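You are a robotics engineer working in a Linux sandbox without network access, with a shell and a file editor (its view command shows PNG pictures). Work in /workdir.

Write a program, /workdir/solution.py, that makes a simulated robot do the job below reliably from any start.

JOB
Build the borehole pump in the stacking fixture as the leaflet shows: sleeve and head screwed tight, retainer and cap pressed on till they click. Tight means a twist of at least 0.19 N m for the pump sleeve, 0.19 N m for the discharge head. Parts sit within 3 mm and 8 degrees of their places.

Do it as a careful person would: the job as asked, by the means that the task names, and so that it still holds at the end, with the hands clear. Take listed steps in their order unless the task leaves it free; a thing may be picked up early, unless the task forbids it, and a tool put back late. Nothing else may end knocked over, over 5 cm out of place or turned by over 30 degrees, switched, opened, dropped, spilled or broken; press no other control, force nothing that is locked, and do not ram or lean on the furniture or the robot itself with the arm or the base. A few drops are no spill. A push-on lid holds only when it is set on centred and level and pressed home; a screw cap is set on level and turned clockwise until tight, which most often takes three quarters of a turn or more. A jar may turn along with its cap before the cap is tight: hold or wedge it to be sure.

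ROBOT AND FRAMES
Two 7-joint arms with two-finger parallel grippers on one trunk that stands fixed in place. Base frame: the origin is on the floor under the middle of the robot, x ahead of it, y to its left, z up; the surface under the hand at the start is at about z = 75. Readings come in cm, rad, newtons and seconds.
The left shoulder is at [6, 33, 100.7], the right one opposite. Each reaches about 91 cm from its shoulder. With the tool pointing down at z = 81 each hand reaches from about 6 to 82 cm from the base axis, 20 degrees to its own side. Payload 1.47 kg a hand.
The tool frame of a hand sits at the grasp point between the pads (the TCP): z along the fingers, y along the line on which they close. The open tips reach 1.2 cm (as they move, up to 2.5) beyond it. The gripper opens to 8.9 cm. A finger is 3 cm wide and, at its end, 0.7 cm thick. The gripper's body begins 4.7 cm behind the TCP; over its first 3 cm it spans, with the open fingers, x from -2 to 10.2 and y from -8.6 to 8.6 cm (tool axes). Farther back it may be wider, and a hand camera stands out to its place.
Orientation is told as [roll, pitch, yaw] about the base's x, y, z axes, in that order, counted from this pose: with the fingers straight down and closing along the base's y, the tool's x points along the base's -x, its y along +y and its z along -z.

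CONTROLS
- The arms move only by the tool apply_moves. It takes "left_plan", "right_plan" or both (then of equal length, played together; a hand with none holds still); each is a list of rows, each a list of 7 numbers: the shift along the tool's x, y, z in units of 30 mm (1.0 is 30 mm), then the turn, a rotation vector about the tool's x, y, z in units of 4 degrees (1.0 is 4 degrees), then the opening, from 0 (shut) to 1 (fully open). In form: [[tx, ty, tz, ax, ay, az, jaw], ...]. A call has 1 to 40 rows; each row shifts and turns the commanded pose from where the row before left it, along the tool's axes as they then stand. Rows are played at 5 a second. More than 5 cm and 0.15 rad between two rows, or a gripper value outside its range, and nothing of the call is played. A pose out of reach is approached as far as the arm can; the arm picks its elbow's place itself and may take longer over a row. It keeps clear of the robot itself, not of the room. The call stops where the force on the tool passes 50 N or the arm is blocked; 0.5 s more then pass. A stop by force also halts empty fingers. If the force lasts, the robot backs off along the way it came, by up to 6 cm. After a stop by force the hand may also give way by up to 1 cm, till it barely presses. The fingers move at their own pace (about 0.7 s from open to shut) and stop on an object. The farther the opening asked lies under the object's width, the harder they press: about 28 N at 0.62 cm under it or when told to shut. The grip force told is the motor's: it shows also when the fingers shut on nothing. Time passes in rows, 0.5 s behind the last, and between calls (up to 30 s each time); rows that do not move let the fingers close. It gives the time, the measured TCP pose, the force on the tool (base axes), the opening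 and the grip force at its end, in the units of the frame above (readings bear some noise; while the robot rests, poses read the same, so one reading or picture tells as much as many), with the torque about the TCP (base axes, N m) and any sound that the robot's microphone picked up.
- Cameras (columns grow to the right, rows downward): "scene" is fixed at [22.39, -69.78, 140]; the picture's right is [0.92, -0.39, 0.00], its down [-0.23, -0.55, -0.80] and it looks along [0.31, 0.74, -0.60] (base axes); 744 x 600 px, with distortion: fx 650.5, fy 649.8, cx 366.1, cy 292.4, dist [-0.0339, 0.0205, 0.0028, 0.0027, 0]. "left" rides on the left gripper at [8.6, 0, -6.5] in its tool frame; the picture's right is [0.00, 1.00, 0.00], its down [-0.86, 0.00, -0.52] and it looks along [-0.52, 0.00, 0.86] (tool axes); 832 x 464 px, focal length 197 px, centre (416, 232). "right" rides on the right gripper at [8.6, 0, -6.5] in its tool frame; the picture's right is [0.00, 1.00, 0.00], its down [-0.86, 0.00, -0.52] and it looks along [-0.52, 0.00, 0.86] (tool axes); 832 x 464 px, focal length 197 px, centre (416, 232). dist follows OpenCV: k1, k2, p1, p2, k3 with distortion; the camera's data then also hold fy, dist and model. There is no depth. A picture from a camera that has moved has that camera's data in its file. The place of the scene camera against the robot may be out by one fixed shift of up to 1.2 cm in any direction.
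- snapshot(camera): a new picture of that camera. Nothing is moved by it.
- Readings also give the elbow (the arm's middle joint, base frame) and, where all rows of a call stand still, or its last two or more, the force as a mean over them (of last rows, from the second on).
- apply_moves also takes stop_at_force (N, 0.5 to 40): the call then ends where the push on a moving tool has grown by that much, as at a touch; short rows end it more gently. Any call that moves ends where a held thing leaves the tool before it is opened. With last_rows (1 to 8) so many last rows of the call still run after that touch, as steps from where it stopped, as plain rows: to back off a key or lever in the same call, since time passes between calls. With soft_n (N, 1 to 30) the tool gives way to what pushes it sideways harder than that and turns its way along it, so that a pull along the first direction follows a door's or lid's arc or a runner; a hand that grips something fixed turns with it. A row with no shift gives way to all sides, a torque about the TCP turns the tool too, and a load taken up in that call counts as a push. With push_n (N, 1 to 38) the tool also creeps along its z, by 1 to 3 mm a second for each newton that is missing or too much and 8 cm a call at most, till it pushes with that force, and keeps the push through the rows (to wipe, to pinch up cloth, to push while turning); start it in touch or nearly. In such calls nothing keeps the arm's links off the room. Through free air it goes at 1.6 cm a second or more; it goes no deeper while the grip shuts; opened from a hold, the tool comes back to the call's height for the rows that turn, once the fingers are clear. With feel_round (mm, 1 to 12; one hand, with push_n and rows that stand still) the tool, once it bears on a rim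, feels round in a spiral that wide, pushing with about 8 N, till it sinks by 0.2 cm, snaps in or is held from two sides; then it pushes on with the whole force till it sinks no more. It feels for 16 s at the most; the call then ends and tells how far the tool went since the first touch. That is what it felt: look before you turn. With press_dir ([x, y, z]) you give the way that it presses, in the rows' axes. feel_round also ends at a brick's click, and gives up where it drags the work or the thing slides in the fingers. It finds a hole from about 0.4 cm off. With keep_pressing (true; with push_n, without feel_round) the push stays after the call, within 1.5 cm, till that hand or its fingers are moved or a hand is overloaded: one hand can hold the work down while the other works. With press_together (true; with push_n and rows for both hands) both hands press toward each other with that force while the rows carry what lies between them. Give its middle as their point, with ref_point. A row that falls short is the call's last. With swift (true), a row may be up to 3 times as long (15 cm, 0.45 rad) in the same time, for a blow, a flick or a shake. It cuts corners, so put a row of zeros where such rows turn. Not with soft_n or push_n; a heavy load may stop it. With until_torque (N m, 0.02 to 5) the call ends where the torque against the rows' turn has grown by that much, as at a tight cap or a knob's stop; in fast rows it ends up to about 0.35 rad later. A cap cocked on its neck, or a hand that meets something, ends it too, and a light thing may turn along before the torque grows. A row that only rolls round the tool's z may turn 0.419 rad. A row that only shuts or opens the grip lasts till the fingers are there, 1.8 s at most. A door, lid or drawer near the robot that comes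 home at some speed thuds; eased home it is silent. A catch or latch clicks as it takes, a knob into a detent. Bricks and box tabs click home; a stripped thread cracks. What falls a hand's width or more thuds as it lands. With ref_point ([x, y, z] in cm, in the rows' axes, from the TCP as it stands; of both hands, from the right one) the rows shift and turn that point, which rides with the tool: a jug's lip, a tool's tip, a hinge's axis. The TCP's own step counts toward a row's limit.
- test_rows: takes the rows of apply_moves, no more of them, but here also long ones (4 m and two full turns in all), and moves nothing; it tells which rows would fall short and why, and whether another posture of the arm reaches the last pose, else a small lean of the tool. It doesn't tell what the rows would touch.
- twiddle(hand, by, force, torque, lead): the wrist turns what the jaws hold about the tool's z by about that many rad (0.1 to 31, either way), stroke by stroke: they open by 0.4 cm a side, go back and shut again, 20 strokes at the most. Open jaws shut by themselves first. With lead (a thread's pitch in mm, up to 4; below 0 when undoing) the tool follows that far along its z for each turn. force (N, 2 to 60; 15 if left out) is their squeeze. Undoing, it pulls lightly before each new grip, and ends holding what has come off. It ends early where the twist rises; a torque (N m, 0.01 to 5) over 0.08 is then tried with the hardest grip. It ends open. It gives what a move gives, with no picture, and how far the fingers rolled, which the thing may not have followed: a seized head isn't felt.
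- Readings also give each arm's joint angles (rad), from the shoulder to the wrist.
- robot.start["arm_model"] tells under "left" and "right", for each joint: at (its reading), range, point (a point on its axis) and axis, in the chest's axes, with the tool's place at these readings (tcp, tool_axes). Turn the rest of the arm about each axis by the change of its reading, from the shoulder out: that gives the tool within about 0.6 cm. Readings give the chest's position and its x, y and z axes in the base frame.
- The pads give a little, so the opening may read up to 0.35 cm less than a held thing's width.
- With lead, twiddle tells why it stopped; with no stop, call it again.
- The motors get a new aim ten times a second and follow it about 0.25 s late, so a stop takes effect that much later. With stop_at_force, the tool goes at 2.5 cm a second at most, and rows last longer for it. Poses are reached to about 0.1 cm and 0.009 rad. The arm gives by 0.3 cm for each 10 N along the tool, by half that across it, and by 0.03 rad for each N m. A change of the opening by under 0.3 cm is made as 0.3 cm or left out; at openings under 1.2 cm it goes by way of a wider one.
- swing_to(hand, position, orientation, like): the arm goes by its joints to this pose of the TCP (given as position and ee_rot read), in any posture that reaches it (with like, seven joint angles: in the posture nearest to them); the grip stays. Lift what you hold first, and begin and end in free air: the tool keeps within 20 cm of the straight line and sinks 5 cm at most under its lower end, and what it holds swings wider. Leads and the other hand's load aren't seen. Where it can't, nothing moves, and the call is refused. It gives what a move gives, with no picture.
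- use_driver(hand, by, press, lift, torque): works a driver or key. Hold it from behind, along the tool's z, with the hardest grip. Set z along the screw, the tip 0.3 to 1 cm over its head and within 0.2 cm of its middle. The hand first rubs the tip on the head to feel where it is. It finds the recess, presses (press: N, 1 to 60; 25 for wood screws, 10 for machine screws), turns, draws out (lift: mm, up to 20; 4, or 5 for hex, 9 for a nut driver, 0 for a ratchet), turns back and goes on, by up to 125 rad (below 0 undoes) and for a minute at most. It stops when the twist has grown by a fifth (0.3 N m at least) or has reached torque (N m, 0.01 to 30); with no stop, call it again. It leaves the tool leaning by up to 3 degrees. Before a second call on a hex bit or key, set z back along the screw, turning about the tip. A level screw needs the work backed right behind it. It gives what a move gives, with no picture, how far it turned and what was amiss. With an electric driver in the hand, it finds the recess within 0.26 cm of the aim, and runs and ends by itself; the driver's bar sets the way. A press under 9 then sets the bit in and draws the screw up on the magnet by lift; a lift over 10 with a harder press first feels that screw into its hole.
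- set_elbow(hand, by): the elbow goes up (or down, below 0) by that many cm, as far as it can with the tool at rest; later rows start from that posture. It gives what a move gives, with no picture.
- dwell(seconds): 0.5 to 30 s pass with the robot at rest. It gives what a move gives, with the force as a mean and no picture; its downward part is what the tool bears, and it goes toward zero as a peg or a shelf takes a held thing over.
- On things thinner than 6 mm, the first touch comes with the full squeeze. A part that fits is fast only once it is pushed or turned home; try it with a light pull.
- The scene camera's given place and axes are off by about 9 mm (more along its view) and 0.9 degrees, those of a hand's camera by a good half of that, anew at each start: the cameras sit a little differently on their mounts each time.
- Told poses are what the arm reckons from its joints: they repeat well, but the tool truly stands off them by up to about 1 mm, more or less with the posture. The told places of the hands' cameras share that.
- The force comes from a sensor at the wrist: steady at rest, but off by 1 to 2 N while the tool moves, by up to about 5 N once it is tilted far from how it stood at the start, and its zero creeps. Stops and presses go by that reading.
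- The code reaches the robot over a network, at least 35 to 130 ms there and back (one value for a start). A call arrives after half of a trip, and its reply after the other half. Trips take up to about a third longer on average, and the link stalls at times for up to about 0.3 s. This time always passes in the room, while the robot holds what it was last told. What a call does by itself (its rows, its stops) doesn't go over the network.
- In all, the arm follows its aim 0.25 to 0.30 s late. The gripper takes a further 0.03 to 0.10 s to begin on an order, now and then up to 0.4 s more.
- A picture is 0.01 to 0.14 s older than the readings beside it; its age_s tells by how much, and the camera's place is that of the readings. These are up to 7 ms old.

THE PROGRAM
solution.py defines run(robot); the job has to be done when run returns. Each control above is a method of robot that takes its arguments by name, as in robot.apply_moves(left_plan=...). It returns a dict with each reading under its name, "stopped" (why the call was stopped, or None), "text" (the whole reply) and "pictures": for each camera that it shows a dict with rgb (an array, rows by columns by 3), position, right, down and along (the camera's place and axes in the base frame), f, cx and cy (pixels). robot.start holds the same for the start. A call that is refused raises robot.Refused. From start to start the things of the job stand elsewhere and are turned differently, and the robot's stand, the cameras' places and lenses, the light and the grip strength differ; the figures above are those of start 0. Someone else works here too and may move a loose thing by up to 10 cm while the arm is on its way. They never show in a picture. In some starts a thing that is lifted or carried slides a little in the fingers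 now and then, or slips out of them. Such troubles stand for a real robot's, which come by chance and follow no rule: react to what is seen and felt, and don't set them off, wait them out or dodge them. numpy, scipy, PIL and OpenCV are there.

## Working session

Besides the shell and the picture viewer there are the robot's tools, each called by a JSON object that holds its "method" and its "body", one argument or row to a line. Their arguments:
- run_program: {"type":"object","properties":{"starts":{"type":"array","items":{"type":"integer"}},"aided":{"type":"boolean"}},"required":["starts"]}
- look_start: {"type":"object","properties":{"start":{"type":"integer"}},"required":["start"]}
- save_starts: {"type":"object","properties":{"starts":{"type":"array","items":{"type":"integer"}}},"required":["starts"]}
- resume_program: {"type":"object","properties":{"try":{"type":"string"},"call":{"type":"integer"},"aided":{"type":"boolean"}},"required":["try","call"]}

Start 0 reads:
time_s: 0.0
left_position: [44.62, 25.25, 100.89]
left_ee_rot: [0.0, 0.0, 0.0]
left_force: [0.0, 0.0, 0.0]
left_torque: [0.0, 0.0, 0.0]
left_finger_gap: 8.88
left_finger_force: 0.0
left_joint angles: [1.332, -0.527, -0.942, 2.185, -0.435, 1.311, -2.566]
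left_elbow: [7.19, 45.71, 127.62]
right_position: [37.19, -12.22, 106.87]
right_ee_rot: [0.0, 0.0, 0.0]
right_force: [0.0, 0.0, 0.0]
right_torque: [0.0, 0.0, 0.0]
right_finger_gap: 8.88
right_finger_force: 0.0
right_joint angles: [1.087, -0.391, -0.407, 2.1, -0.154, 1.407, -2.409]
right_elbow: [4.7, -39.92, 129.59]
chest position: [0.02, 0.01, 100.7]
chest axes: [[1.0, 0.0004, 0.0], [-0.0004, 1.0, 0.0], [0.0, 0.0, 1.0]]
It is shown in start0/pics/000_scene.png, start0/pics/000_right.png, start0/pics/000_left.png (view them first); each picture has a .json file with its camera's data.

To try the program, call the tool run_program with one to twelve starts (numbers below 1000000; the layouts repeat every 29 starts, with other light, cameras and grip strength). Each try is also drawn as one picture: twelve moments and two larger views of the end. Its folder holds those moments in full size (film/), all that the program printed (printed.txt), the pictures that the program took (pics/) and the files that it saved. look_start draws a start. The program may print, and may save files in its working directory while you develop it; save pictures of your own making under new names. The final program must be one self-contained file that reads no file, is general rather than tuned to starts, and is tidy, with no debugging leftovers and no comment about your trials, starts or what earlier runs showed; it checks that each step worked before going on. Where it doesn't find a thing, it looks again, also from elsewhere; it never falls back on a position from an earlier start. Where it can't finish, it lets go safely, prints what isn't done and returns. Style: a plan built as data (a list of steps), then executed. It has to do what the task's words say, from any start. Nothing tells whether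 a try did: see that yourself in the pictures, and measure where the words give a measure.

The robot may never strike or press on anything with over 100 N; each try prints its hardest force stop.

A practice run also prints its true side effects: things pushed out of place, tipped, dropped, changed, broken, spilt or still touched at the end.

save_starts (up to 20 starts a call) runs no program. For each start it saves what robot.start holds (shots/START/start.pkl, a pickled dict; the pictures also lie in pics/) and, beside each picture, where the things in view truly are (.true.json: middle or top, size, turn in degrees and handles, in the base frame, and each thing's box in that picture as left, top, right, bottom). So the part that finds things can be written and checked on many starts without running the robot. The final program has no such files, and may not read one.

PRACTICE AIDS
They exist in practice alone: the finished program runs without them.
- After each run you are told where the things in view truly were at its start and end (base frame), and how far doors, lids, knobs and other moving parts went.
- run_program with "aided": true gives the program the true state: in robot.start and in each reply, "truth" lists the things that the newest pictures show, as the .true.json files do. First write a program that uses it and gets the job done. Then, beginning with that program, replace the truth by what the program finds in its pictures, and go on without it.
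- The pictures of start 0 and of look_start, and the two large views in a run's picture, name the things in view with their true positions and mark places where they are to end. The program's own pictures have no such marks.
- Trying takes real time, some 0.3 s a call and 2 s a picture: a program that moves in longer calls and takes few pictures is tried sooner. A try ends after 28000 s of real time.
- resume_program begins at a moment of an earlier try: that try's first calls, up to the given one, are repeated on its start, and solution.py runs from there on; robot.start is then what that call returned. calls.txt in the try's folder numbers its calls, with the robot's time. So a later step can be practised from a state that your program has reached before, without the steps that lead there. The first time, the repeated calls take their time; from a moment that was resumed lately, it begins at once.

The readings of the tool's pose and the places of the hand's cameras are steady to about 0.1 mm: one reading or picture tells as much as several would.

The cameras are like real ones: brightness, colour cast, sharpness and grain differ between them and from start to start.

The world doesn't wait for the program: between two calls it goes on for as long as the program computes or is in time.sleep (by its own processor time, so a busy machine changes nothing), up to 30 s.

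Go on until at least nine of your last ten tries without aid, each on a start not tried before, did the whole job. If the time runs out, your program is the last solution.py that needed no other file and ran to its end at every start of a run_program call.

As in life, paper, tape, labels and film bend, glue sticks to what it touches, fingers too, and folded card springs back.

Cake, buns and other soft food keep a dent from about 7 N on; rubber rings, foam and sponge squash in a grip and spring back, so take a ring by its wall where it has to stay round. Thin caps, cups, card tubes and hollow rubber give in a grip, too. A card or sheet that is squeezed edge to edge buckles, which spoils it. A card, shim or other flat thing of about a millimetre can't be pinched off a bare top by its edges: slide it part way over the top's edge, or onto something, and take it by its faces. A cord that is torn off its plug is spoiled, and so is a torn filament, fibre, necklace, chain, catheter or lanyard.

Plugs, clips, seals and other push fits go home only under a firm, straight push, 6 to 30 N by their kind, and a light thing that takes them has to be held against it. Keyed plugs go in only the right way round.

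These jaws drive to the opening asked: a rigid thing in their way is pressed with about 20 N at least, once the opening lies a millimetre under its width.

```bash
cd /workdir; ls -laR . | head -50; cat start0/pics/*.json; nproc; free -g; python3 -c "import cv2, scipy, numpy; print(cv2.__version__, scipy.__version__, numpy.__version__)"; pip list 2>/dev/null
```

```text
.:
total 16
drwxr-xr-x  4 agent agent 4096 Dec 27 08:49 .
drwxr-xr-x 22 root  root  4096 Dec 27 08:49 ..
drwxr-xr-x  2 agent agent 4096 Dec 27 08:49 pics
drwxr-xr-x  3 agent agent 4096 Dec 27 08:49 start0

./pics:
total 8
drwxr-xr-x 2 agent agent 4096 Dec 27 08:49 .
drwxr-xr-x 4 agent agent 4096 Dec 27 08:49 ..

./start0:
total 12
drwxr-xr-x 3 agent agent 4096 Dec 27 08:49 .
drwxr-xr-x 4 agent agent 4096 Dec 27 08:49 ..
drwxr-xr-x 2 agent agent 4096 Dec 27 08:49 pics

./start0/pics:
total 1828
drwxr-xr-x 2 agent agent   4096 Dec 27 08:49 .
drwxr-xr-x 3 agent agent   4096 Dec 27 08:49 ..
-rw-r--r-- 1 agent agent    195 Jan  1  1970 000_left.json
-rw-r--r-- 1 agent agent 585919 Jan  1  1970 000_left.png
-rw-r--r-- 1 agent agent    191 Jan  1  1970 000_right.json
-rw-r--r-- 1 agent agent 578794 Jan  1  1970 000_right.png
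-rw-r--r-- 1 agent agent    273 Jan  1  1970 000_scene.json
-rw-r--r-- 1 agent agent 678869 Jan  1  1970 000_scene.png
{"position": [36.04, 25.32, 107.38], "right": [0.0013, 1.0, -0.0003], "down": [0.8559, -0.0009, 0.5172], "along": [0.5172, -0.0009, -0.8559], "f": 197.3, "cx": 416.0, "cy": 232.0, "age_s": 0.044}{"position": [28.62, -12.15, 113.3], "right": [0.0, 1.0, -0.0002], "down": [0.8556, 0.0001, 0.5176], "along": [0.5176, -0.0001, -0.8556], "f": 197.3, "cx": 416.0, "cy": 232.0, "age_s": 0.037}{"position": [22.39, -69.78, 140.0], "right": [0.9228, -0.3852, 0.0], "down": [-0.2303, -0.5518, -0.8015], "along": [0.3087, 0.7397, -0.598], "f": 650.5, "cx": 366.1, "cy": 292.4, "fy": 649.8, "dist": [-0.0339, 0.0205, 0.0028, 0.0027, 0], "model": "radial", "age_s": 0.047}2
               total        used        free      shared  buff/cache   available
Mem:               3           0           3           0           0           3
Swap:              0           0           0
4.12.0 1.16.1 2.3.5
```

View /workdir/start0/pics/000_scene.png

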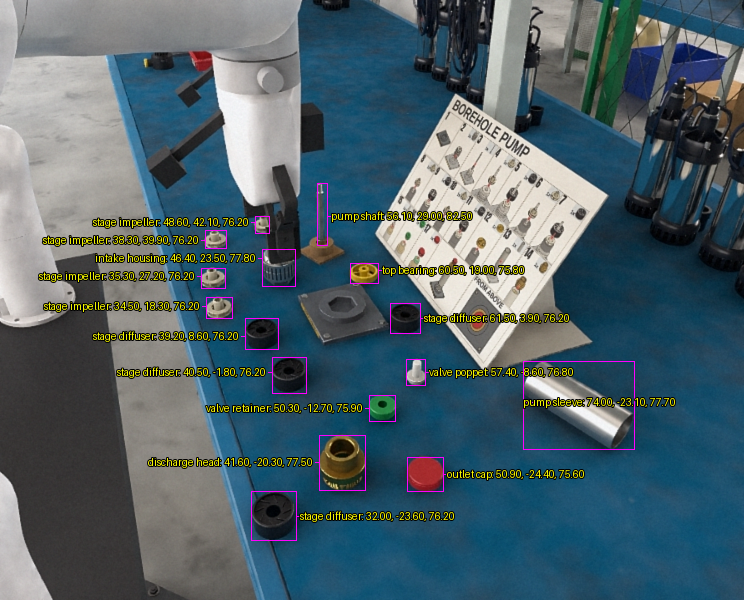

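View /workdir/start0/pics/000_right.png

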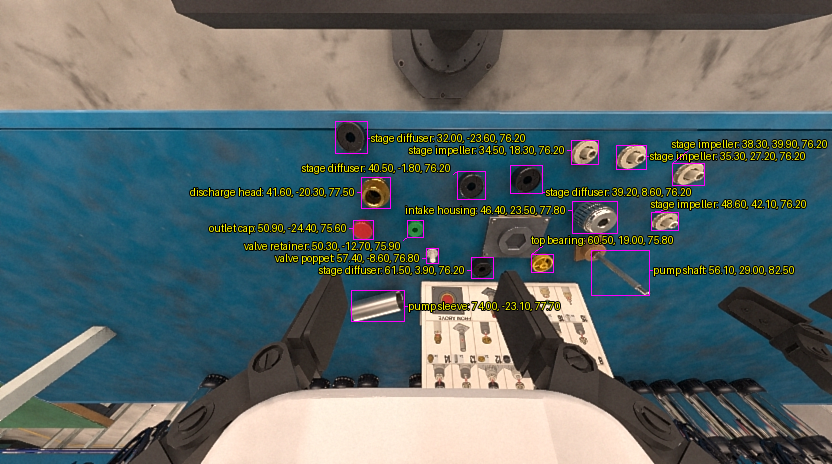

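View /workdir/start0/pics/000_left.png

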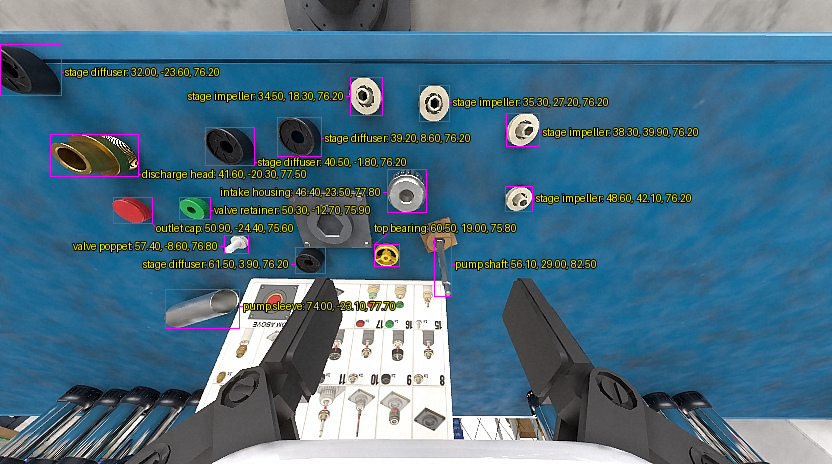

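{"method": "save_starts", "body": {
  "starts": [0,1,2,3,4,5,6,7,8,9,10,11,12,13,14,15,16,17,18,19]
}}

```text
shots/0: start.pkl, pics/000_scene.true.json, pics/000_right.true.json, pics/000_left.true.json
shots/1: start.pkl, pics/000_scene.true.json, pics/000_right.true.json, pics/000_left.true.json
shots/2: start.pkl, pics/000_scene.true.json, pics/000_right.true.json, pics/000_left.true.json
shots/3: start.pkl, pics/000_scene.true.json, pics/000_right.true.json, pics/000_left.true.json
shots/4: start.pkl, pics/000_scene.true.json, pics/000_right.true.json, pics/000_left.true.json
shots/5: start.pkl, pics/000_scene.true.json, pics/000_right.true.json, pics/000_left.true.json
shots/6: start.pkl, pics/000_scene.true.json, pics/000_right.true.json, pics/000_left.true.json
shots/7: start.pkl, pics/000_scene.true.json, pics/000_right.true.json, pics/000_left.true.json
shots/8: start.pkl, pics/000_scene.true.json, pics/000_right.true.json, pics/000_left.true.json
shots/9: start.pkl, pics/000_scene.true.json, pics/000_right.true.json, pics/000_left.true.json
shots/10: start.pkl, pics/000_scene.true.json, pics/000_right.true.json, pics/000_left.true.json
shots/11: start.pkl, pics/000_scene.true.json, pics/000_right.true.json, pics/000_left.true.json
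shots/12: start.pkl, pics/000_scene.true.json, pics/000_right.true.json, pics/000_left.true.json
shots/13: start.pkl, pics/000_scene.true.json, pics/000_right.true.json, pics/000_left.true.json
shots/14: start.pkl, pics/000_scene.true.json, pics/000_right.true.json, pics/000_left.true.json
shots/15: start.pkl, pics/000_scene.true.json, pics/000_right.true.json, pics/000_left.true.json
shots/16: start.pkl, pics/000_scene.true.json, pics/000_right.true.json, pics/000_left.true.json
shots/17: start.pkl, pics/000_scene.true.json, pics/000_right.true.json, pics/000_left.true.json
shots/18: start.pkl, pics/000_scene.true.json, pics/000_right.true.json, pics/000_left.true.json
shots/19: start.pkl, pics/000_scene.true.json, pics/000_right.true.json, pics/000_left.true.json
```

{"method": "look_start", "body": {
  "start": 1
}}

```text
time_s: 0.0
left_position: [35.58, 29.59, 109.86]
left_ee_rot: [0.002, -0.002, 0.002]
left_force: [0.0, 0.0, 0.0]
left_torque: [0.0, 0.0, 0.0]
left_finger_gap: 8.89
left_finger_force: 0.0
left_joint angles: [1.101, -0.813, -0.597, 2.176, -0.426, 1.676, -2.524]
left_elbow: [0.3, 50.7, 124.01]
right_position: [44.37, -13.15, 103.66]
right_ee_rot: [0.0, 0.002, 0.0]
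right_force: [0.0, 0.0, 0.0]
right_torque: [0.0, 0.0, 0.0]
right_finger_gap: 8.89
right_finger_force: 0.0
right_joint angles: [0.96, -0.176, -0.443, 2.011, -0.079, 1.292, -2.597]
right_elbow: [7.59, -34.69, 130.4]
chest position: [0.0, -0.01, 100.7]
chest axes: [[1.0, 0.0, 0.0], [0.0, 1.0, 0.0], [0.0, 0.0, 1.0]]
pictures: runs/002_start1/pics/000_scene.png, runs/002_start1/pics/000_right.png, runs/002_start1/pics/000_left.png
```

```bash
cd /workdir; ls shots/0 shots/0/pics; cat shots/0/pics/000_scene.true.json; echo; python3 -c "
import pickle
s=pickle.load(open('shots/0/start.pkl','rb'))
for k,v in s.items():
    if k=='pictures':
        for c,p in v.items(): print(c,{a:(b.shape if hasattr(b,'shape') else b) for a,b in p.items()})
    else: print(k,repr(v))
"
```

```text
shots/0:
pics
start.pkl

shots/0/pics:
000_left.json
000_left.png
000_left.true.json
000_right.json
000_right.png
000_right.true.json
000_scene.json
000_scene.png
000_scene.true.json
{"time_s": 0.0, "things": [{"name": "intake housing", "centre": [46.4, 23.5, 77.8], "size": [5.6, 5.6, 5.6], "yaw": 50.0, "tilt": 0, "foot_top_z": [75.0, 80.6], "box": [262, 249, 295, 286]}, {"name": "pump shaft", "centre": [56.1, 29.0, 82.5], "size": [1.8, 1.8, 13.8], "yaw": -69.0, "tilt": 0, "foot_top_z": [75.6, 89.4], "box": [317, 183, 327, 245]}, {"name": "stage impeller", "centre": [34.5, 18.3, 76.2], "size": [4.0, 4.0, 2.4], "yaw": -118.0, "tilt": 0, "foot_top_z": [75.0, 77.4], "box": [206, 297, 232, 318]}, {"name": "stage diffuser", "centre": [61.5, 3.9, 76.2], "size": [4.8, 4.8, 2.4], "yaw": -112.0, "tilt": 0, "foot_top_z": [75.0, 77.4], "box": [390, 303, 420, 333]}, {"name": "stage impeller", "centre": [48.6, 42.1, 76.2], "size": [4.0, 4.0, 2.4], "yaw": -40.0, "tilt": 0, "foot_top_z": [75.0, 77.4], "box": [255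, 216, 269, 233]}, {"name": "stage diffuser", "centre": [39.2, 8.6, 76.2], "size": [4.8, 4.8, 2.4], "yaw": 151.0, "tilt": 0, "foot_top_z": [75.0, 77.4], "box": [245, 318, 278, 349]}, {"name": "stage impeller", "centre": [35.3, 27.2, 76.2], "size": [4.0, 4.0, 2.4], "yaw": 56.0, "tilt": 0, "foot_top_z": [75.0, 77.4], "box": [201, 268, 225, 288]}, {"name": "stage diffuser", "centre": [32.0, -23.6, 76.2], "size": [4.8, 4.8, 2.4], "yaw": 154.0, "tilt": 0, "foot_top_z": [75.0, 77.4], "box": [251, 491, 296, 540]}, {"name": "stage impeller", "centre": [38.3, 39.9, 76.2], "size": [4.0, 4.0, 2.4], "yaw": 140.0, "tilt": 0, "foot_top_z": [75.0, 77.4], "box": [205, 230, 226, 248]}, {"name": "stage diffuser", "centre": [40.5, -1.8, 76.2], "size": [4.8, 4.8, 2.4], "yaw": -76.0, "tilt": 0, "foot_top_z": [75.0, 77.4], "box": [272, 357, 306, 393]}, {"name": "top bearing", "centre": [60.5, 19.0, 75.8], "size": [4.8, 4.8, 1.6], "yaw": 55.0, "tilt": 0, "foot_top_z": [75.0, 76.6], "box": [350, 263, 378, 283]}, {"name": "valve poppet", "centre": [57.4, -8.6, 76.8], "size": [2.7, 2.7, 3.7], "yaw": 36.0, "tilt": 0, "foot_top_z": [75.0, 78.7], "box": [406, 359, 425, 385]}, {"name": "pump sleeve", "centre": [74.0, -23.1, 77.7], "size": [5.4, 5.4, 13.4], "yaw": -69.0, "tilt": 90, "foot_top_z": [75.0, 80.4], "box": [523, 361, 634, 449]}, {"name": "discharge head", "centre": [41.6, -20.3, 77.5], "size": [5.6, 5.6, 5.0], "yaw": -53.0, "tilt": 0, "foot_top_z": [75.0, 80.0], "box": [319, 435, 365, 490]}, {"name": "valve retainer", "centre": [50.3, -12.7, 75.9], "size": [3.6, 3.6, 1.8], "yaw": -90.0, "tilt": 0, "foot_top_z": [75.0, 76.8], "box": [369, 395, 395, 421]}, {"name": "outlet cap", "centre": [50.9, -24.4, 75.6], "size": [4.3, 4.3, 1.3], "yaw": 150.0, "tilt": 0, "foot_top_z": [75.0, 76.3], "box":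 [407, 457, 443, 491]}]}
stopped None
text 'time_s: 0.0\nleft_position: [44.62, 25.25, 100.89]\nleft_ee_rot: [0.0, 0.0, 0.0]\nleft_force: [0.0, 0.0, 0.0]\nleft_torque: [0.0, 0.0, 0.0]\nleft_finger_gap: 8.88\nleft_finger_force: 0.0\nleft_joint angles: [1.332, -0.527, -0.942, 2.185, -0.435, 1.311, -2.566]\nleft_elbow: [7.19, 45.71, 127.62]\nright_position: [37.19, -12.22, 106.87]\nright_ee_rot: [0.0, 0.0, 0.0]\nright_force: [0.0, 0.0, 0.0]\nright_torque: [0.0, 0.0, 0.0]\nright_finger_gap: 8.88\nright_finger_force: 0.0\nright_joint angles: [1.087, -0.391, -0.407, 2.1, -0.154, 1.407, -2.409]\nright_elbow: [4.7, -39.92, 129.59]\nchest position: [0.02, 0.01, 100.7]\nchest axes: [[1.0, 0.0004, 0.0], [-0.0004, 1.0, 0.0], [0.0, 0.0, 1.0]]'
time_s 0.0
left_position [44.62, 25.25, 100.89]
left_ee_rot [0.0, 0.0, 0.0]
left_force [0.0, 0.0, 0.0]
left_torque [0.0, 0.0, 0.0]
left_finger_gap 8.88
left_finger_force 0.0
left_joint angles [1.332, -0.527, -0.942, 2.185, -0.435, 1.311, -2.566]
left_elbow [7.19, 45.71, 127.62]
right_position [37.19, -12.22, 106.87]
right_ee_rot [0.0, 0.0, 0.0]
right_force [0.0, 0.0, 0.0]
right_torque [0.0, 0.0, 0.0]
right_finger_gap 8.88
right_finger_force 0.0
right_joint angles [1.087, -0.391, -0.407, 2.1, -0.154, 1.407, -2.409]
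right_elbow [4.7, -39.92, 129.59]
chest position [0.02, 0.01, 100.7]
chest axes [[1.0, 0.0004, 0.0], [-0.0004, 1.0, 0.0], [0.0, 0.0, 1.0]]
scene {'position': (3,), 'right': (3,), 'down': (3,), 'along': (3,), 'f': 650.5, 'cx': 366.1, 'cy': 292.4, 'fy': 649.8, 'dist': (5,), 'model': 'radial', 'age_s': 0.047, 'rgb': (600, 744, 3)}
right {'position': (3,), 'right': (3,), 'down': (3,), 'along': (3,), 'f': 197.3, 'cx': 416.0, 'cy': 232.0, 'age_s': 0.037, 'rgb': (464, 832, 3)}
left {'position': (3,), 'right': (3,), 'down': (3,), 'along': (3,), 'f': 197.3, 'cx': 416.0, 'cy': 232.0, 'age_s': 0.044, 'rgb': (464, 832, 3)}
arm_model {'left': {'at': [1.33081, -0.52709, -0.94248, 2.18515, -0.43389, 1.31161, -2.56476], 'range': [[-3.05433, 3.05433], [-2.02458, 2.05949], [-3.05433, 3.05433], [-0.05236, 3.15905], [-3.05433, 3.05433], [-1.65806, 3.10669], [-3.05433, 3.05433]], 'point': [[6.0, 33.0, 0.0], [6.0, 33.0, 0.0], [2.5, 47.32, 25.32], [7.26, 45.74, 26.88], [38.28, 29.41, 24.88], [38.28, 29.41, 24.88], [44.64, 25.25, 15.18]], 'axis': [[0.0, 0.0, -1.0], [0.9714, 0.2376, 0.0], [0.1196, -0.4886, -0.8643], [0.4048, 0.8188, -0.407], [-0.8097, 0.5278, 0.2566], [0.5459, 0.8378, -0.0008], [0.0007, 0.0005, 1.0]], 'slides': [False, False, False, False, False, False, False], 'tcp': [44.63, 25.25, 0.2], 'tool_axes': [[-1.0, 0.0008, 0.0007], [0.0008, 1.0, -0.0005], [-0.0007, -0.0005, -1.0]]}, 'right': {'at': [1.08682, -0.39078, -0.40596, 2.09928, -0.15359, 1.40621, -2.40786], 'range': [[-3.05433, 3.05433], [-2.02458, 2.05949], [-3.05433, 3.05433], [-0.05236, 3.15905], [-3.05433, 3.05433], [-1.65806, 3.10669], [-3.05433, 3.05433]], 'point': [[6.0, -33.0, 0.0], [6.0, -33.0, 0.0], [0.81, -42.88, 27.09], [4.72, -39.89, 28.93], [31.53, -17.3, 30.86], [31.53, -17.3, 30.86], [37.18, -12.22, 21.16]], 'axis':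 [[0.0, 0.0, 1.0], [-0.8851, 0.4653, 0.0], [-0.1772, -0.3371, 0.9246], [-0.6433, 0.7507, 0.1504], [0.7326, 0.6606, -0.1641], [-0.6698, 0.7426, -0.0005], [0.0001, -0.0006, -1.0]], 'slides': [False, False, False, False, False, False, False], 'tcp': [37.18, -12.23, 6.18], 'tool_axes': [[-1.0, -0.0001, -0.0001], [-0.0001, 1.0, -0.0006], [0.0001, -0.0006, -1.0]]}}
```

{"method": "save_starts", "body": {
  "starts": [20,21,22,23,24,25,26,27,28]
}}

```text
shots/20: start.pkl, pics/000_scene.true.json, pics/000_right.true.json, pics/000_left.true.json
shots/21: start.pkl, pics/000_scene.true.json, pics/000_right.true.json, pics/000_left.true.json
shots/22: start.pkl, pics/000_scene.true.json, pics/000_right.true.json, pics/000_left.true.json
shots/23: start.pkl, pics/000_scene.true.json, pics/000_right.true.json, pics/000_left.true.json
shots/24: start.pkl, pics/000_scene.true.json, pics/000_right.true.json, pics/000_left.true.json
shots/25: start.pkl, pics/000_scene.true.json, pics/000_right.true.json, pics/000_left.true.json
shots/26: start.pkl, pics/000_scene.true.json, pics/000_right.true.json, pics/000_left.true.json
shots/27: start.pkl, pics/000_scene.true.json, pics/000_right.true.json, pics/000_left.true.json
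shots/28: start.pkl, pics/000_scene.true.json, pics/000_right.true.json, pics/000_left.true.json
```

View /workdir/runs/002_start1/pics/000_scene.png

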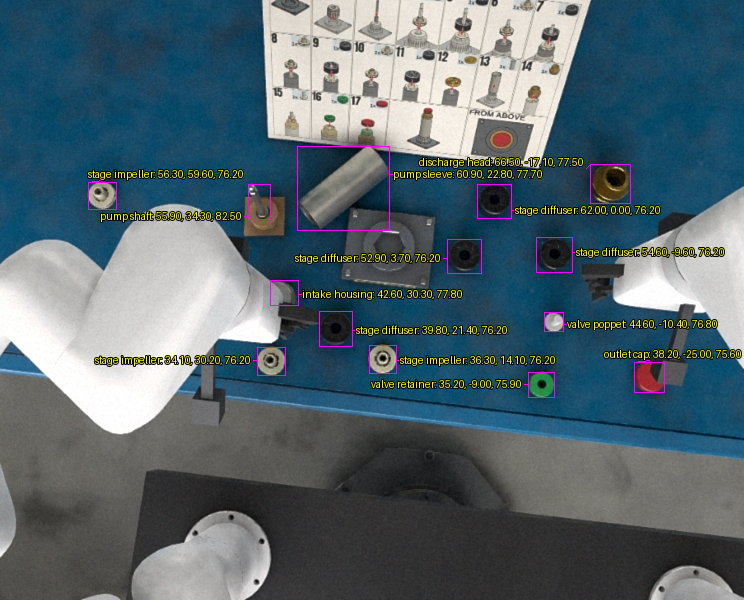

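```bash
cd /workdir; mkdir -p dev view; cat > dev/lay.py <<'E'
import json,pickle,numpy as np,cv2
ims=[]
for s in range(29):
    st=pickle.load(open(f'shots/{s}/start.pkl','rb'))
    th={}
    for c in ['scene','left','right']:
        for t in json.load(open(f'shots/{s}/pics/000_{c}.true.json'))['things']:
            th[(t['name'],tuple(t['centre']))]=t
    print(s,len(th),'cam',np.round(st['pictures']['scene']['position']),st['pictures']['scene']['rgb'].shape,st['pictures']['left']['rgb'].shape,st['pictures']['left']['f'],st['left_position'],st['right_position'])
    print('    ',' '.join(f"{k[0].split()[-1][:4]}({k[1][0]:.0f},{k[1][1]:.0f},{k[1][2]:.1f}{',T%d,Y%d'%(t['tilt'],t['yaw']) if t['tilt'] else ''})" for k,t in sorted(th.items())))
    ims.append(cv2.resize(st['pictures']['scene']['rgb'][:,:,::-1],(496,400),interpolation=cv2.INTER_AREA))
while len(ims)%12: ims.append(np.zeros_like(ims[0]))
for k in range(len(ims)//12):
    cv2.imwrite(f'view/m{k}.png',np.vstack([np.hstack(ims[k*12+r*4:k*12+r*4+4]) for r in range(3)]))
E
python3 dev/lay.py
```

```text
0 16 cam [ 22. -70. 140.] (600, 744, 3) (464, 832, 3) 197.3 [44.62, 25.25, 100.89] [37.19, -12.22, 106.87]
     head(42,-20,77.5) hous(46,24,77.8) cap(51,-24,75.6) shaf(56,29,82.5) slee(74,-23,77.7,T90,Y-69) diff(32,-24,76.2) diff(39,9,76.2) diff(40,-2,76.2) diff(62,4,76.2) impe(34,18,76.2) impe(35,27,76.2) impe(38,40,76.2) impe(49,42,76.2) bear(60,19,75.8) popp(57,-9,76.8) reta(50,-13,75.9)
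1 16 cam [ 25.  15. 183.] (600, 744, 3) (464, 832, 3) 197.3 [35.58, 29.59, 109.86] [44.37, -13.15, 103.66]
     head(66,-17,77.5) hous(43,30,77.8) cap(38,-25,75.6) shaf(56,34,82.5) slee(61,23,77.7,T90,Y-43) diff(40,21,76.2) diff(53,4,76.2) diff(55,-10,76.2) diff(62,0,76.2) impe(34,30,76.2) impe(35,52,76.2) impe(36,14,76.2) impe(56,60,76.2) bear(41,41,75.8) popp(45,-10,76.8) reta(35,-9,75.9)
2 16 cam [  1. -13. 181.] (600, 744, 3) (464, 832, 3) 197.3 [37.95, 26.48, 107.48] [38.61, -6.46, 105.78]
     head(29,4,77.5) hous(59,33,77.8) cap(46,-10,75.6) shaf(53,21,82.5) slee(38,18,77.7,T90,Y6) diff(21,-2,76.2,T1,Y92) diff(29,-7,76.2) diff(34,-18,76.2) diff(38,-8,76.2) impe(19,36,76.2,T1,Y-51) impe(24,23,76.2) impe(38,34,76.2) impe(46,37,76.2) bear(25,12,75.8) popp(59,-34,76.8) reta(44,-18,75.9)
3 16 cam [  9.   4. 184.] (600, 744, 3) (464, 832, 3) 197.3 [49.37, 3.16, 106.63] [42.69, -47.81, 100.62]
     head(59,-33,77.5) hous(21,15,77.8) cap(27,-44,75.6) shaf(44,20,82.5) slee(44,-39,77.7,T90,Y58) diff(29,-4,76.2) diff(35,-24,76.2) diff(39,-12,76.2) diff(48,-22,76.2) impe(33,8,76.2) impe(34,26,76.2) impe(37,41,76.2) impe(52,2,76.2) bear(33,17,75.8) popp(32,-37,76.8) reta(26,-11,75.9)
4 16 cam [ 27.  30. 179.] (600, 744, 3) (464, 832, 3) 197.3 [42.48, 18.33, 101.18] [37.89, -10.11, 107.0]
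     head(49,-9,77.5) hous(62,-5,77.8) cap(87,-18,75.6) shaf(63,32,82.5) slee(60,21,77.7,T90,Y7) diff(43,1,76.2) diff(46,-23,76.2) diff(68,-18,76.2) diff(71,14,76.2) impe(42,33,76.2) impe(43,50,76.2) impe(55,42,76.2) impe(74,35,76.2) bear(47,14,75.8) popp(59,-35,76.8) reta(56,-18,75.9)
5 16 cam [ 26. -13. 182.] (600, 744, 3) (464, 832, 3) 197.3 [39.43, 24.17, 105.9] [42.67, -17.9, 106.94]
     head(67,-40,77.5) hous(42,28,77.8) cap(69,-26,75.6) shaf(70,25,82.5) slee(48,12,77.7,T90,Y51) diff(51,-1,76.2) diff(53,-28,76.2) diff(57,-13,76.2) diff(71,-16,76.2) impe(54,28,76.2) impe(56,43,76.2) impe(58,36,76.2) impe(72,41,76.2) bear(62,21,75.8) popp(44,-10,76.8) reta(81,-30,75.9)
6 16 cam [ 22. -15. 182.] (600, 744, 3) (464, 832, 3) 197.3 [48.84, 9.18, 100.93] [47.68, -35.84, 103.94]
     head(58,-25,77.5) hous(42,-10,77.8) cap(65,-38,75.6) shaf(56,17,82.5) slee(56,-12,77.7,T90,Y58) diff(33,-21,76.2) diff(43,-26,76.2) diff(46,11,76.2) diff(53,-34,76.2) impe(46,31,76.2) impe(60,36,76.2) impe(61,9,76.2) impe(74,24,76.2) bear(62,-0,75.8) popp(53,-42,76.8) reta(37,-33,75.9)
7 16 cam [ -5. -42. 169.] (600, 744, 3) (464, 832, 3) 197.3 [46.27, 0.96, 103.46] [44.21, -32.08, 101.52]
     head(46,-17,77.5) hous(33,-5,77.8) cap(31,-30,75.6) shaf(52,16,82.5) slee(50,-9,77.7,T90,Y118) diff(24,-10,76.2) diff(29,-21,76.2) diff(33,-14,76.2) diff(54,-44,76.2) impe(28,3,76.2) impe(28,12,76.2) impe(36,17,76.2) impe(40,32,76.2) bear(33,34,75.8) popp(32,-40,76.8) reta(53,-33,75.9)
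8 16 cam [  18. -100.  153.] (600, 744, 3) (464, 832, 3) 197.3 [43.07, 38.67, 101.63] [45.96, -5.39, 102.81]
     head(37,11,77.5) hous(41,48,77.8) cap(62,20,75.6) shaf(55,33,82.5) slee(47,-15,77.7,T90,Y164) diff(33,-11,76.2) diff(54,24,76.2) diff(54,-2,76.2) diff(58,-28,76.2) impe(34,29,76.2) impe(43,36,76.2) impe(54,46,76.2) impe(65,36,76.2) bear(35,40,75.8) popp(43,-35,76.8) reta(61,-11,75.9)
9 16 cam [ 12.  -0. 182.] (600, 744, 3) (464, 832, 3) 197.3 [41.05, 21.36, 108.79] [41.61, -20.19, 106.26]
     head(45,-15,77.5) hous(29,2,77.8) cap(44,-33,75.6) shaf(55,13,82.5) slee(40,-2,77.7,T90,Y97) diff(30,-16,76.2) diff(41,11,76.2) diff(56,-36,76.2) diff(58,-3,76.2) impe(27,28,76.2) impe(37,22,76.2) impe(41,38,76.2) impe(65,21,76.2) bear(32,13,75.8) popp(54,-19,76.8) reta(32,-26,75.9)
10 16 cam [ 15. -81. 113.] (600, 744, 3) (464, 832, 3) 197.3 [41.5, 20.59, 106.04] [43.63, -15.31, 104.91]
     head(41,-16,77.5) hous(34,32,77.8) cap(49,-16,75.6) shaf(48,28,82.5) slee(26,-5,77.7,T90,Y-71) diff(30,-19,76.2) diff(31,23,76.2) diff(40,2,76.2) diff(49,-31,76.2) impe(22,51,76.2) impe(24,31,76.2) impe(30,41,76.2) impe(42,62,76.2) bear(45,47,75.8) popp(28,12,76.8) reta(52,1,75.9)
11 16 cam [  4. -36. 208.] (600, 744, 3) (464, 832, 3) 197.3 [38.76, 5.55, 110.11] [49.08, -40.06, 107.17]
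     head(57,6,77.5) hous(47,-10,77.8) cap(31,-30,75.6) shaf(52,14,82.5) slee(34,-17,77.7,T90,Y27) diff(29,-7,76.2) diff(42,-39,76.2) diff(43,-30,76.2) diff(53,-18,76.2) impe(28,20,76.2) impe(40,26,76.2) impe(47,33,76.2) impe(70,30,76.2) bear(47,24,75.8) popp(59,-26,76.8) reta(52,-39,75.9)
12 16 cam [ 14.  13. 217.] (600, 744, 3) (464, 832, 3) 197.3 [38.62, 6.44, 105.56] [55.85, -27.89, 99.83]
     head(76,-36,77.5) hous(64,29,77.8) cap(60,-26,75.6) shaf(68,12,82.5) slee(49,-16,77.7,T90,Y171) diff(41,-6,76.2) diff(50,-27,76.2) diff(50,-48,76.2) diff(62,-12,76.2) impe(40,18,76.2) impe(50,3,76.2) impe(52,40,76.2) impe(53,27,76.2) bear(52,13,75.8) popp(52,-36,76.8) reta(64,-40,75.9)
13 16 cam [ 16. -32. 209.] (600, 744, 3) (464, 832, 3) 197.3 [41.83, 19.78, 108.84] [41.95, -19.62, 101.59]
     head(64,-9,77.5) hous(47,9,77.8) cap(69,-0,75.6) shaf(67,25,82.5) slee(55,-20,77.7,T90,Y-91) diff(39,-16,76.2) diff(47,-28,76.2) diff(50,-4,76.2) diff(64,-18,76.2) impe(41,24,76.2) impe(55,27,76.2) impe(56,38,76.2) impe(70,38,76.2) bear(37,38,75.8) popp(80,-23,76.8) reta(66,-35,75.9)
14 16 cam [ 13.  34. 181.] (600, 744, 3) (464, 832, 3) 197.3 [46.13, 34.89, 100.15] [38.11, -8.87, 107.12]
     head(56,-3,77.5) hous(56,43,77.8) cap(62,-30,75.6) shaf(48,21,82.5) slee(57,-13,77.7,T90,Y91) diff(32,2,76.2) diff(36,-9,76.2) diff(41,9,76.2) diff(47,-34,76.2) impe(34,12,76.2) impe(35,27,76.2) impe(42,43,76.2) impe(50,51,76.2) bear(52,31,75.8) popp(46,-3,76.8) reta(50,-17,75.9)
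15 16 cam [  9.   0. 186.] (600, 744, 3) (464, 832, 3) 197.3 [37.21, 12.25, 108.56] [42.0, -19.44, 103.91]
     head(30,-37,77.5) hous(43,34,77.8) cap(50,-39,75.6) shaf(40,19,82.5) slee(29,-7,77.7,T90,Y-115) diff(24,-18,76.2) diff(26,5,76.2) diff(28,-27,76.2) diff(44,-12,76.2) impe(25,42,76.2) impe(27,12,76.2) impe(32,22,76.2) impe(34,8,76.2) bear(28,28,75.8) popp(22,-30,76.8) reta(42,-24,75.9)
16 16 cam [ -1. -22. 179.] (600, 744, 3) (464, 832, 3) 197.3 [38.37, 7.69, 106.85] [39.91, -28.3, 106.84]
     head(33,-42,77.5) hous(27,27,77.8) cap(29,-12,75.6) shaf(48,16,82.5) slee(30,5,77.7,T90,Y-29) diff(34,-24,76.2) diff(46,-25,76.2) diff(50,-17,76.2) diff(52,-34,76.2) impe(30,-5,76.2) impe(38,45,76.2) impe(40,16,76.2) impe(54,30,76.2) bear(35,28,75.8) popp(40,-47,76.8) reta(38,-12,75.9)
17 16 cam [ 14.  13. 214.] (600, 744, 3) (464, 832, 3) 197.3 [40.0, 35.34, 105.5] [46.06, -4.47, 104.29]
     head(45,20,77.5) hous(36,22,77.8,T1,Y-94) cap(41,-14,75.6) shaf(66,29,82.5) slee(68,17,77.7,T90,Y-84) diff(49,-10,76.2) diff(50,-1,76.2) diff(54,24,76.2) diff(59,-3,76.2) impe(39,5,76.2) impe(41,30,76.2) impe(55,55,76.2) impe(62,40,76.2) bear(78,39,75.8) popp(43,-24,76.8) reta(65,-21,75.9)
18 16 cam [  5.  -8. 216.] (600, 744, 3) (464, 832, 3) 197.3 [43.39, 16.06, 100.01] [41.57, -20.39, 103.64]
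     head(49,-24,77.5) hous(37,34,77.8) cap(38,7,75.6) shaf(55,15,82.5) slee(42,-41,77.7,T90,Y-90) diff(29,6,76.2) diff(30,-31,76.2) diff(42,-16,76.2) diff(59,-35,76.2) impe(31,25,76.2) impe(39,21,76.2) impe(46,15,76.2) impe(49,39,76.2) bear(56,28,75.8) popp(29,-11,76.8) reta(50,-13,75.9)
19 16 cam [ 28. -25. 177.] (600, 744, 3) (464, 832, 3) 197.3 [42.69, 17.71, 108.16] [60.12, -26.57, 99.9]
     head(48,-34,77.5) hous(43,37,77.8) cap(38,-33,75.6) shaf(64,18,82.5) slee(73,-23,77.7,T90,Y151) diff(45,1,76.2) diff(54,-24,76.2) diff(59,-33,76.2) diff(62,-8,76.2) impe(44,9,76.2) impe(45,16,76.2) impe(49,29,76.2) impe(57,34,76.2) bear(71,33,75.8) popp(44,-18,76.8) reta(47,-7,75.9)
20 16 cam [ 17. -18. 183.] (600, 744, 3) (464, 832, 3) 197.3 [40.99, 21.46, 106.8] [36.92, -13.12, 108.62]
     head(60,-35,77.5) hous(41,25,77.8) cap(43,-27,75.6) shaf(60,28,82.5) slee(68,16,77.7,T90,Y85) diff(53,-22,76.2) diff(60,-5,76.2) diff(66,7,76.2) diff(70,-32,76.2) impe(46,41,76.2) impe(50,55,76.2) impe(53,37,76.2) impe(70,37,76.2) bear(67,52,75.8) popp(47,5,76.8) reta(45,-1,75.9)
21 16 cam [ 18.  -1. 181.] (600, 744, 3) (464, 832, 3) 197.3 [45.25, 9.91, 104.79] [54.97, -31.68, 102.44]
     head(64,-21,77.5) hous(33,-3,77.8) cap(28,-12,75.6) shaf(56,21,82.5) slee(45,-3,77.7,T90,Y57) diff(29,6,76.2) diff(43,-23,76.2) diff(44,-33,76.2) diff(46,-15,76.2) impe(30,20,76.2) impe(46,22,76.2) impe(47,31,76.2) impe(53,46,76.2) bear(35,39,75.8) popp(36,-24,76.8) reta(58,-14,75.9)
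22 16 cam [ 21.  14. 180.] (600, 744, 3) (464, 832, 3) 197.3 [42.75, 17.71, 103.97] [40.42, -22.47, 104.16]
     head(39,-31,77.5) hous(62,33,77.8) cap(29,-22,75.6) shaf(43,22,82.5) slee(62,-39,77.7,T90,Y-152) diff(37,-4,76.2) diff(42,-14,76.2) diff(51,-11,76.2) diff(56,-28,76.2) impe(25,-1,76.2,T1,Y-31) impe(27,31,76.2) impe(33,9,76.2) impe(35,33,76.2) bear(48,12,75.8) popp(65,-30,76.8) reta(40,-38,75.9)
23 16 cam [ 23. -32. 176.] (600, 744, 3) (464, 832, 3) 197.3 [44.9, 11.13, 103.75] [41.74, -28.73, 110.06]
     head(42,-26,77.5) hous(48,16,77.8) cap(68,-32,75.6) shaf(59,16,82.5) slee(48,-14,77.7,T90,Y150) diff(33,-11,76.2) diff(34,-30,76.2) diff(37,12,76.2) diff(50,-37,76.2) impe(37,34,76.2) impe(44,34,76.2) impe(60,24,76.2) impe(63,6,76.2) bear(51,24,75.8) popp(41,-3,76.8) reta(43,4,75.9)
24 16 cam [ -6. -15. 211.] (600, 744, 3) (464, 832, 3) 197.3 [38.12, 8.9, 109.58] [46.69, -26.19, 101.52]
     head(38,-31,77.5) hous(36,17,77.8) cap(53,-18,75.6) shaf(60,7,82.5) slee(76,-37,77.7,T90,Y-76) diff(36,-11,76.2) diff(54,-29,76.2) diff(62,-17,76.2) diff(64,-50,76.2) impe(35,1,76.2) impe(40,30,76.2) impe(42,6,76.2) impe(50,24,76.2) bear(51,12,75.8) popp(62,-40,76.8) reta(40,-52,75.9)
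25 16 cam [ 14.  -2. 184.] (600, 744, 3) (464, 832, 3) 197.3 [55.49, 33.11, 102.86] [44.01, -14.3, 100.91]
     head(42,-6,77.5) hous(31,23,77.8) cap(31,-10,75.6) shaf(45,30,82.5) slee(43,-31,77.7,T90,Y-46) diff(24,8,76.2) diff(28,-30,76.2) diff(33,1,76.2) diff(34,12,76.2) impe(24,32,76.2) impe(30,43,76.2) impe(30,34,76.2) impe(44,39,76.2) bear(54,44,75.8) popp(50,-17,76.8) reta(42,-16,75.9)
26 16 cam [ 11.   8. 216.] (600, 744, 3) (464, 832, 3) 197.3 [37.47, 11.41, 108.57] [42.22, -18.91, 100.76]
     head(56,-21,77.5) hous(58,40,77.8) cap(64,-23,75.6) shaf(68,12,82.5) slee(42,-19,77.7,T90,Y0) diff(37,18,76.2) diff(43,-46,76.2) diff(44,-29,76.2) diff(64,-40,76.2) impe(43,-2,76.2) impe(45,37,76.2) impe(59,20,76.2) impe(68,-4,76.2) bear(49,8,75.8) popp(42,-10,76.8) reta(56,-13,75.9)
27 16 cam [ 33.  35. 181.] (600, 744, 3) (464, 832, 3) 197.3 [35.35, 16.89, 109.67] [37.67, -10.69, 107.94]
     head(65,-30,77.5) hous(72,38,77.8) cap(47,-15,75.6) shaf(71,28,82.5) slee(68,-11,77.7,T90,Y121) diff(45,-0,76.2) diff(47,10,76.2) diff(51,30,76.2) diff(52,-8,76.2) impe(48,18,76.2) impe(54,9,76.2) impe(60,32,76.2) impe(62,21,76.2) bear(71,52,75.8) popp(54,-0,76.8) reta(74,-24,75.9)
28 16 cam [ 23.   6. 182.] (600, 744, 3) (464, 832, 3) 197.3 [38.25, 8.4, 107.41] [39.07, -32.14, 104.74]
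     head(48,-20,77.5) hous(43,10,77.8) cap(32,-24,75.6) shaf(56,17,82.5) slee(58,-24,77.7,T90,Y-98) diff(33,-37,76.2) diff(36,-16,76.2) diff(44,-10,76.2) diff(51,-43,76.2) impe(33,27,76.2) impe(34,8,76.2) impe(53,27,76.2) impe(63,34,76.2) bear(33,16,75.8) popp(43,-36,76.8) reta(50,-32,75.9)
```

View /workdir/view/m0.png

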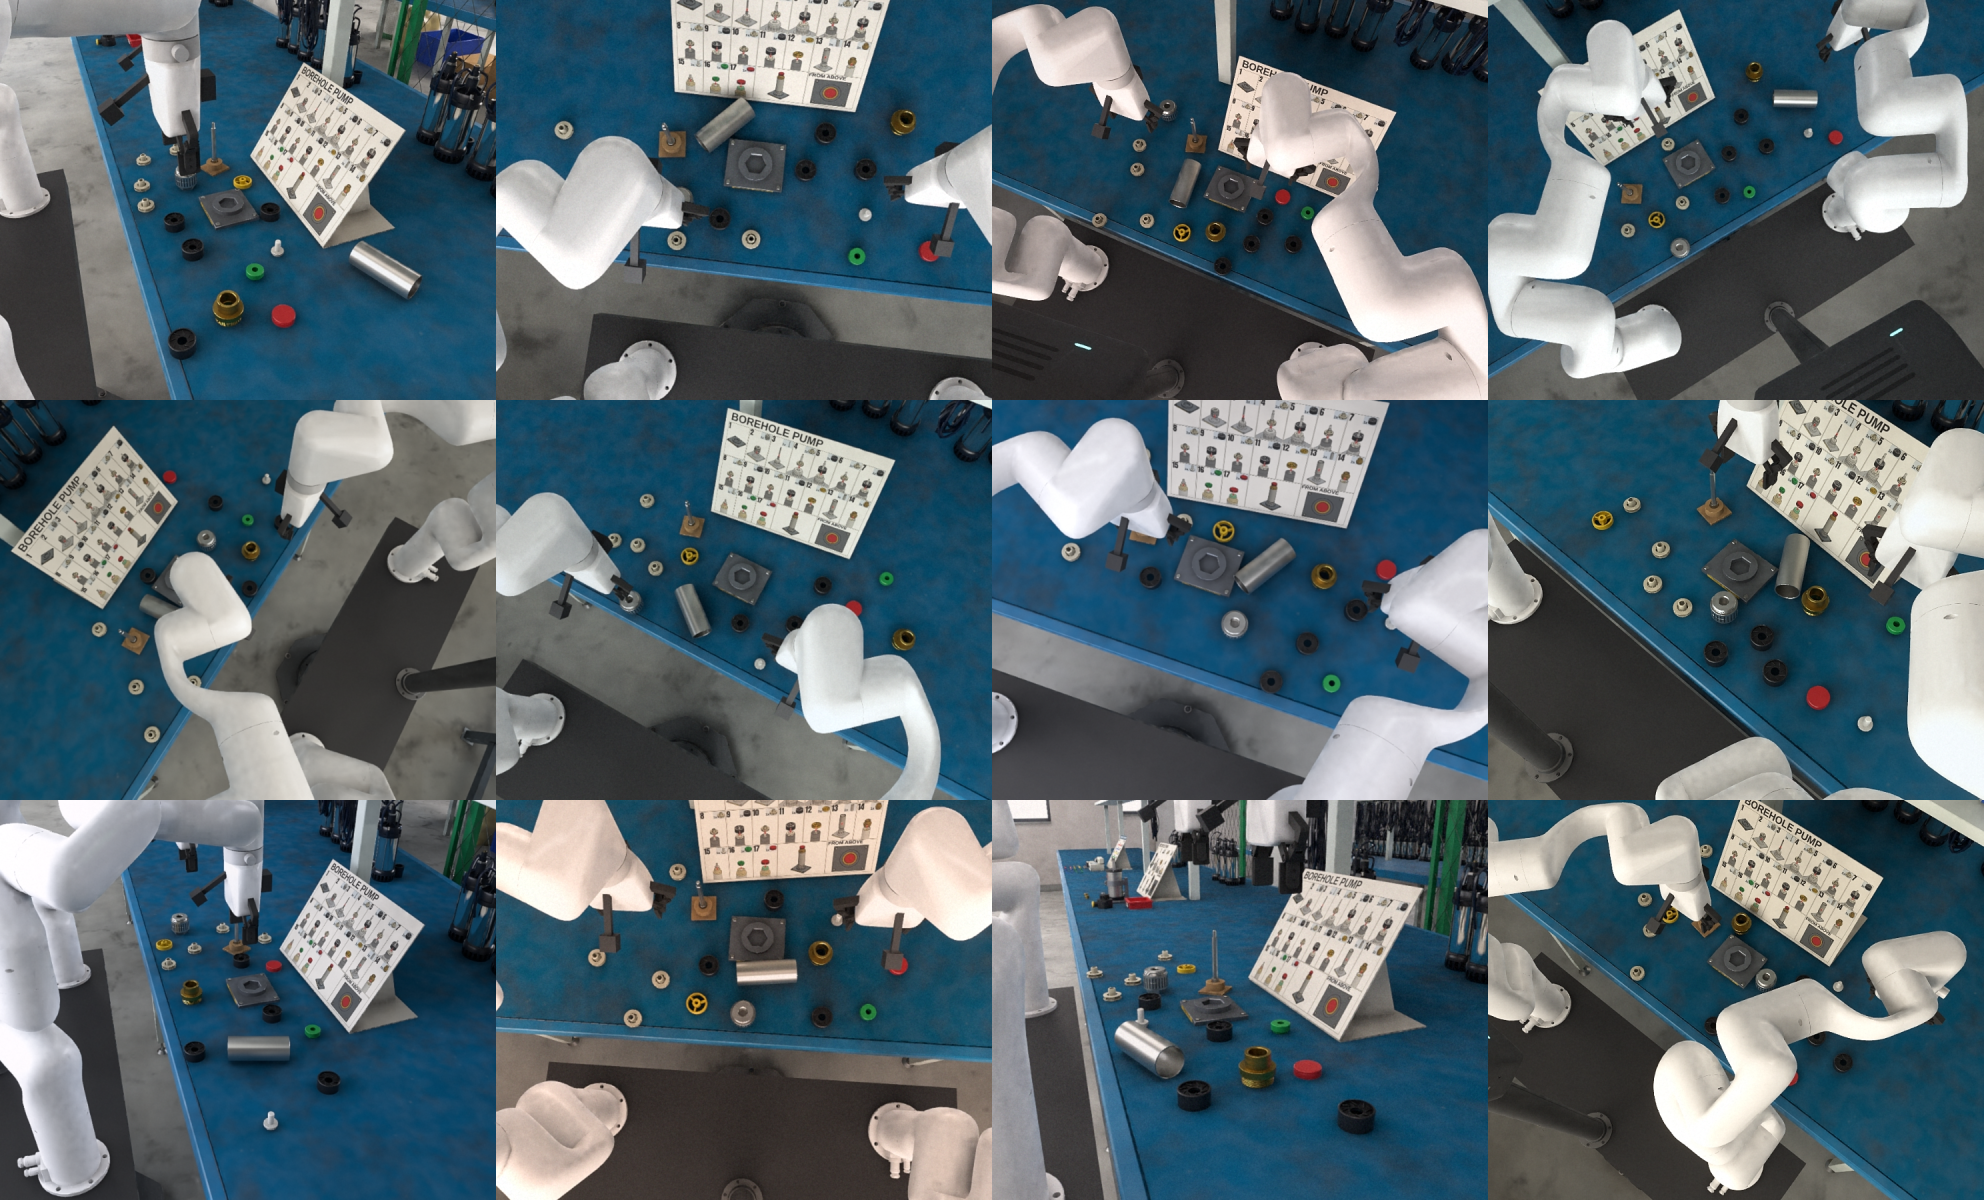

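```bash
cd /workdir; cat > dev/base.py <<'E'
import numpy as np, cv2, pickle
from scipy.spatial.transform import Rotation as Rot
R0=np.diag([-1.,1.,-1.])
def rot_of(rpy): return Rot.from_euler('xyz',rpy).as_matrix()@R0
def rpy_of(R): return Rot.from_matrix(R@R0.T).as_euler('xyz')
def down(yaw=0.,pitch=0.,roll=0.):
    return rot_of(np.radians([roll,pitch,yaw]))
class Arm:
    def __init__(s,robot,name):
        s.r=robot; s.n=name; s.sync(robot.start); s.jaw=min(1,robot.start[name+'_finger_gap']/8.88)
    def sync(s,rep):
        s.rep=rep; s.p=np.array(rep[s.n+'_position'],float); s.R=rot_of(rep[s.n+'_ee_rot'])
    def rows(s,way,step=4.0,ang=0.14):
        rows=[];p,R=s.p.copy(),s.R.copy()
        for (q,Q,jaw) in way:
            q=np.array(q,float); Q=R if Q is None else Q
            rv=Rot.from_matrix(R.T@Q).as_rotvec()
            n=max(1,int(np.ceil(max(np.linalg.norm(q-p)/step,np.linalg.norm(rv)/ang))))
            d=(q-p)/n; dR=Rot.from_rotvec(rv/n).as_matrix()
            if jaw is not None: s.jaw=jaw
            for i in range(n):
                rows.append([*(R.T@d/3.0),*(np.degrees(rv/n)/4),s.jaw]); R=R@dR
            p=q
        return [[float(v) for v in r] for r in rows]
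    def go(s,*way,step=4.0,ang=0.14,**kw):
        rows=s.rows(way,step,ang)
        for i in range(0,len(rows),40):
            rep=s.r.apply_moves(**{s.n+'_plan':rows[i:i+40]},**kw)
            s.sync(rep)
            if rep['stopped']: print('stopped',rep['stopped']); break
        return rep
    def snap(s):
        return s.r.snapshot(camera=s.n)
E
cat dev/base.py > solution.py; cat >> solution.py <<'E'
def run(robot):
    L=Arm(robot,'left'); R=Arm(robot,'right')
    rep=R.go(([40,-35,107],None,None))
    print(rep['text']); print(rep.keys(), rep['pictures'].keys())
    out=[]
    for y in (22,11,0):
      for (x,z) in ((67,103),(62,94)):
        L.go(([x,y,z],down(0,-25),None))
        out.append(L.snap())
    print(out[-1]['text'])
    L.go(([50,12,100],down(0),None))
    pickle.dump(out,open('out.pkl','wb'))
E
```

```text
(no output)
```

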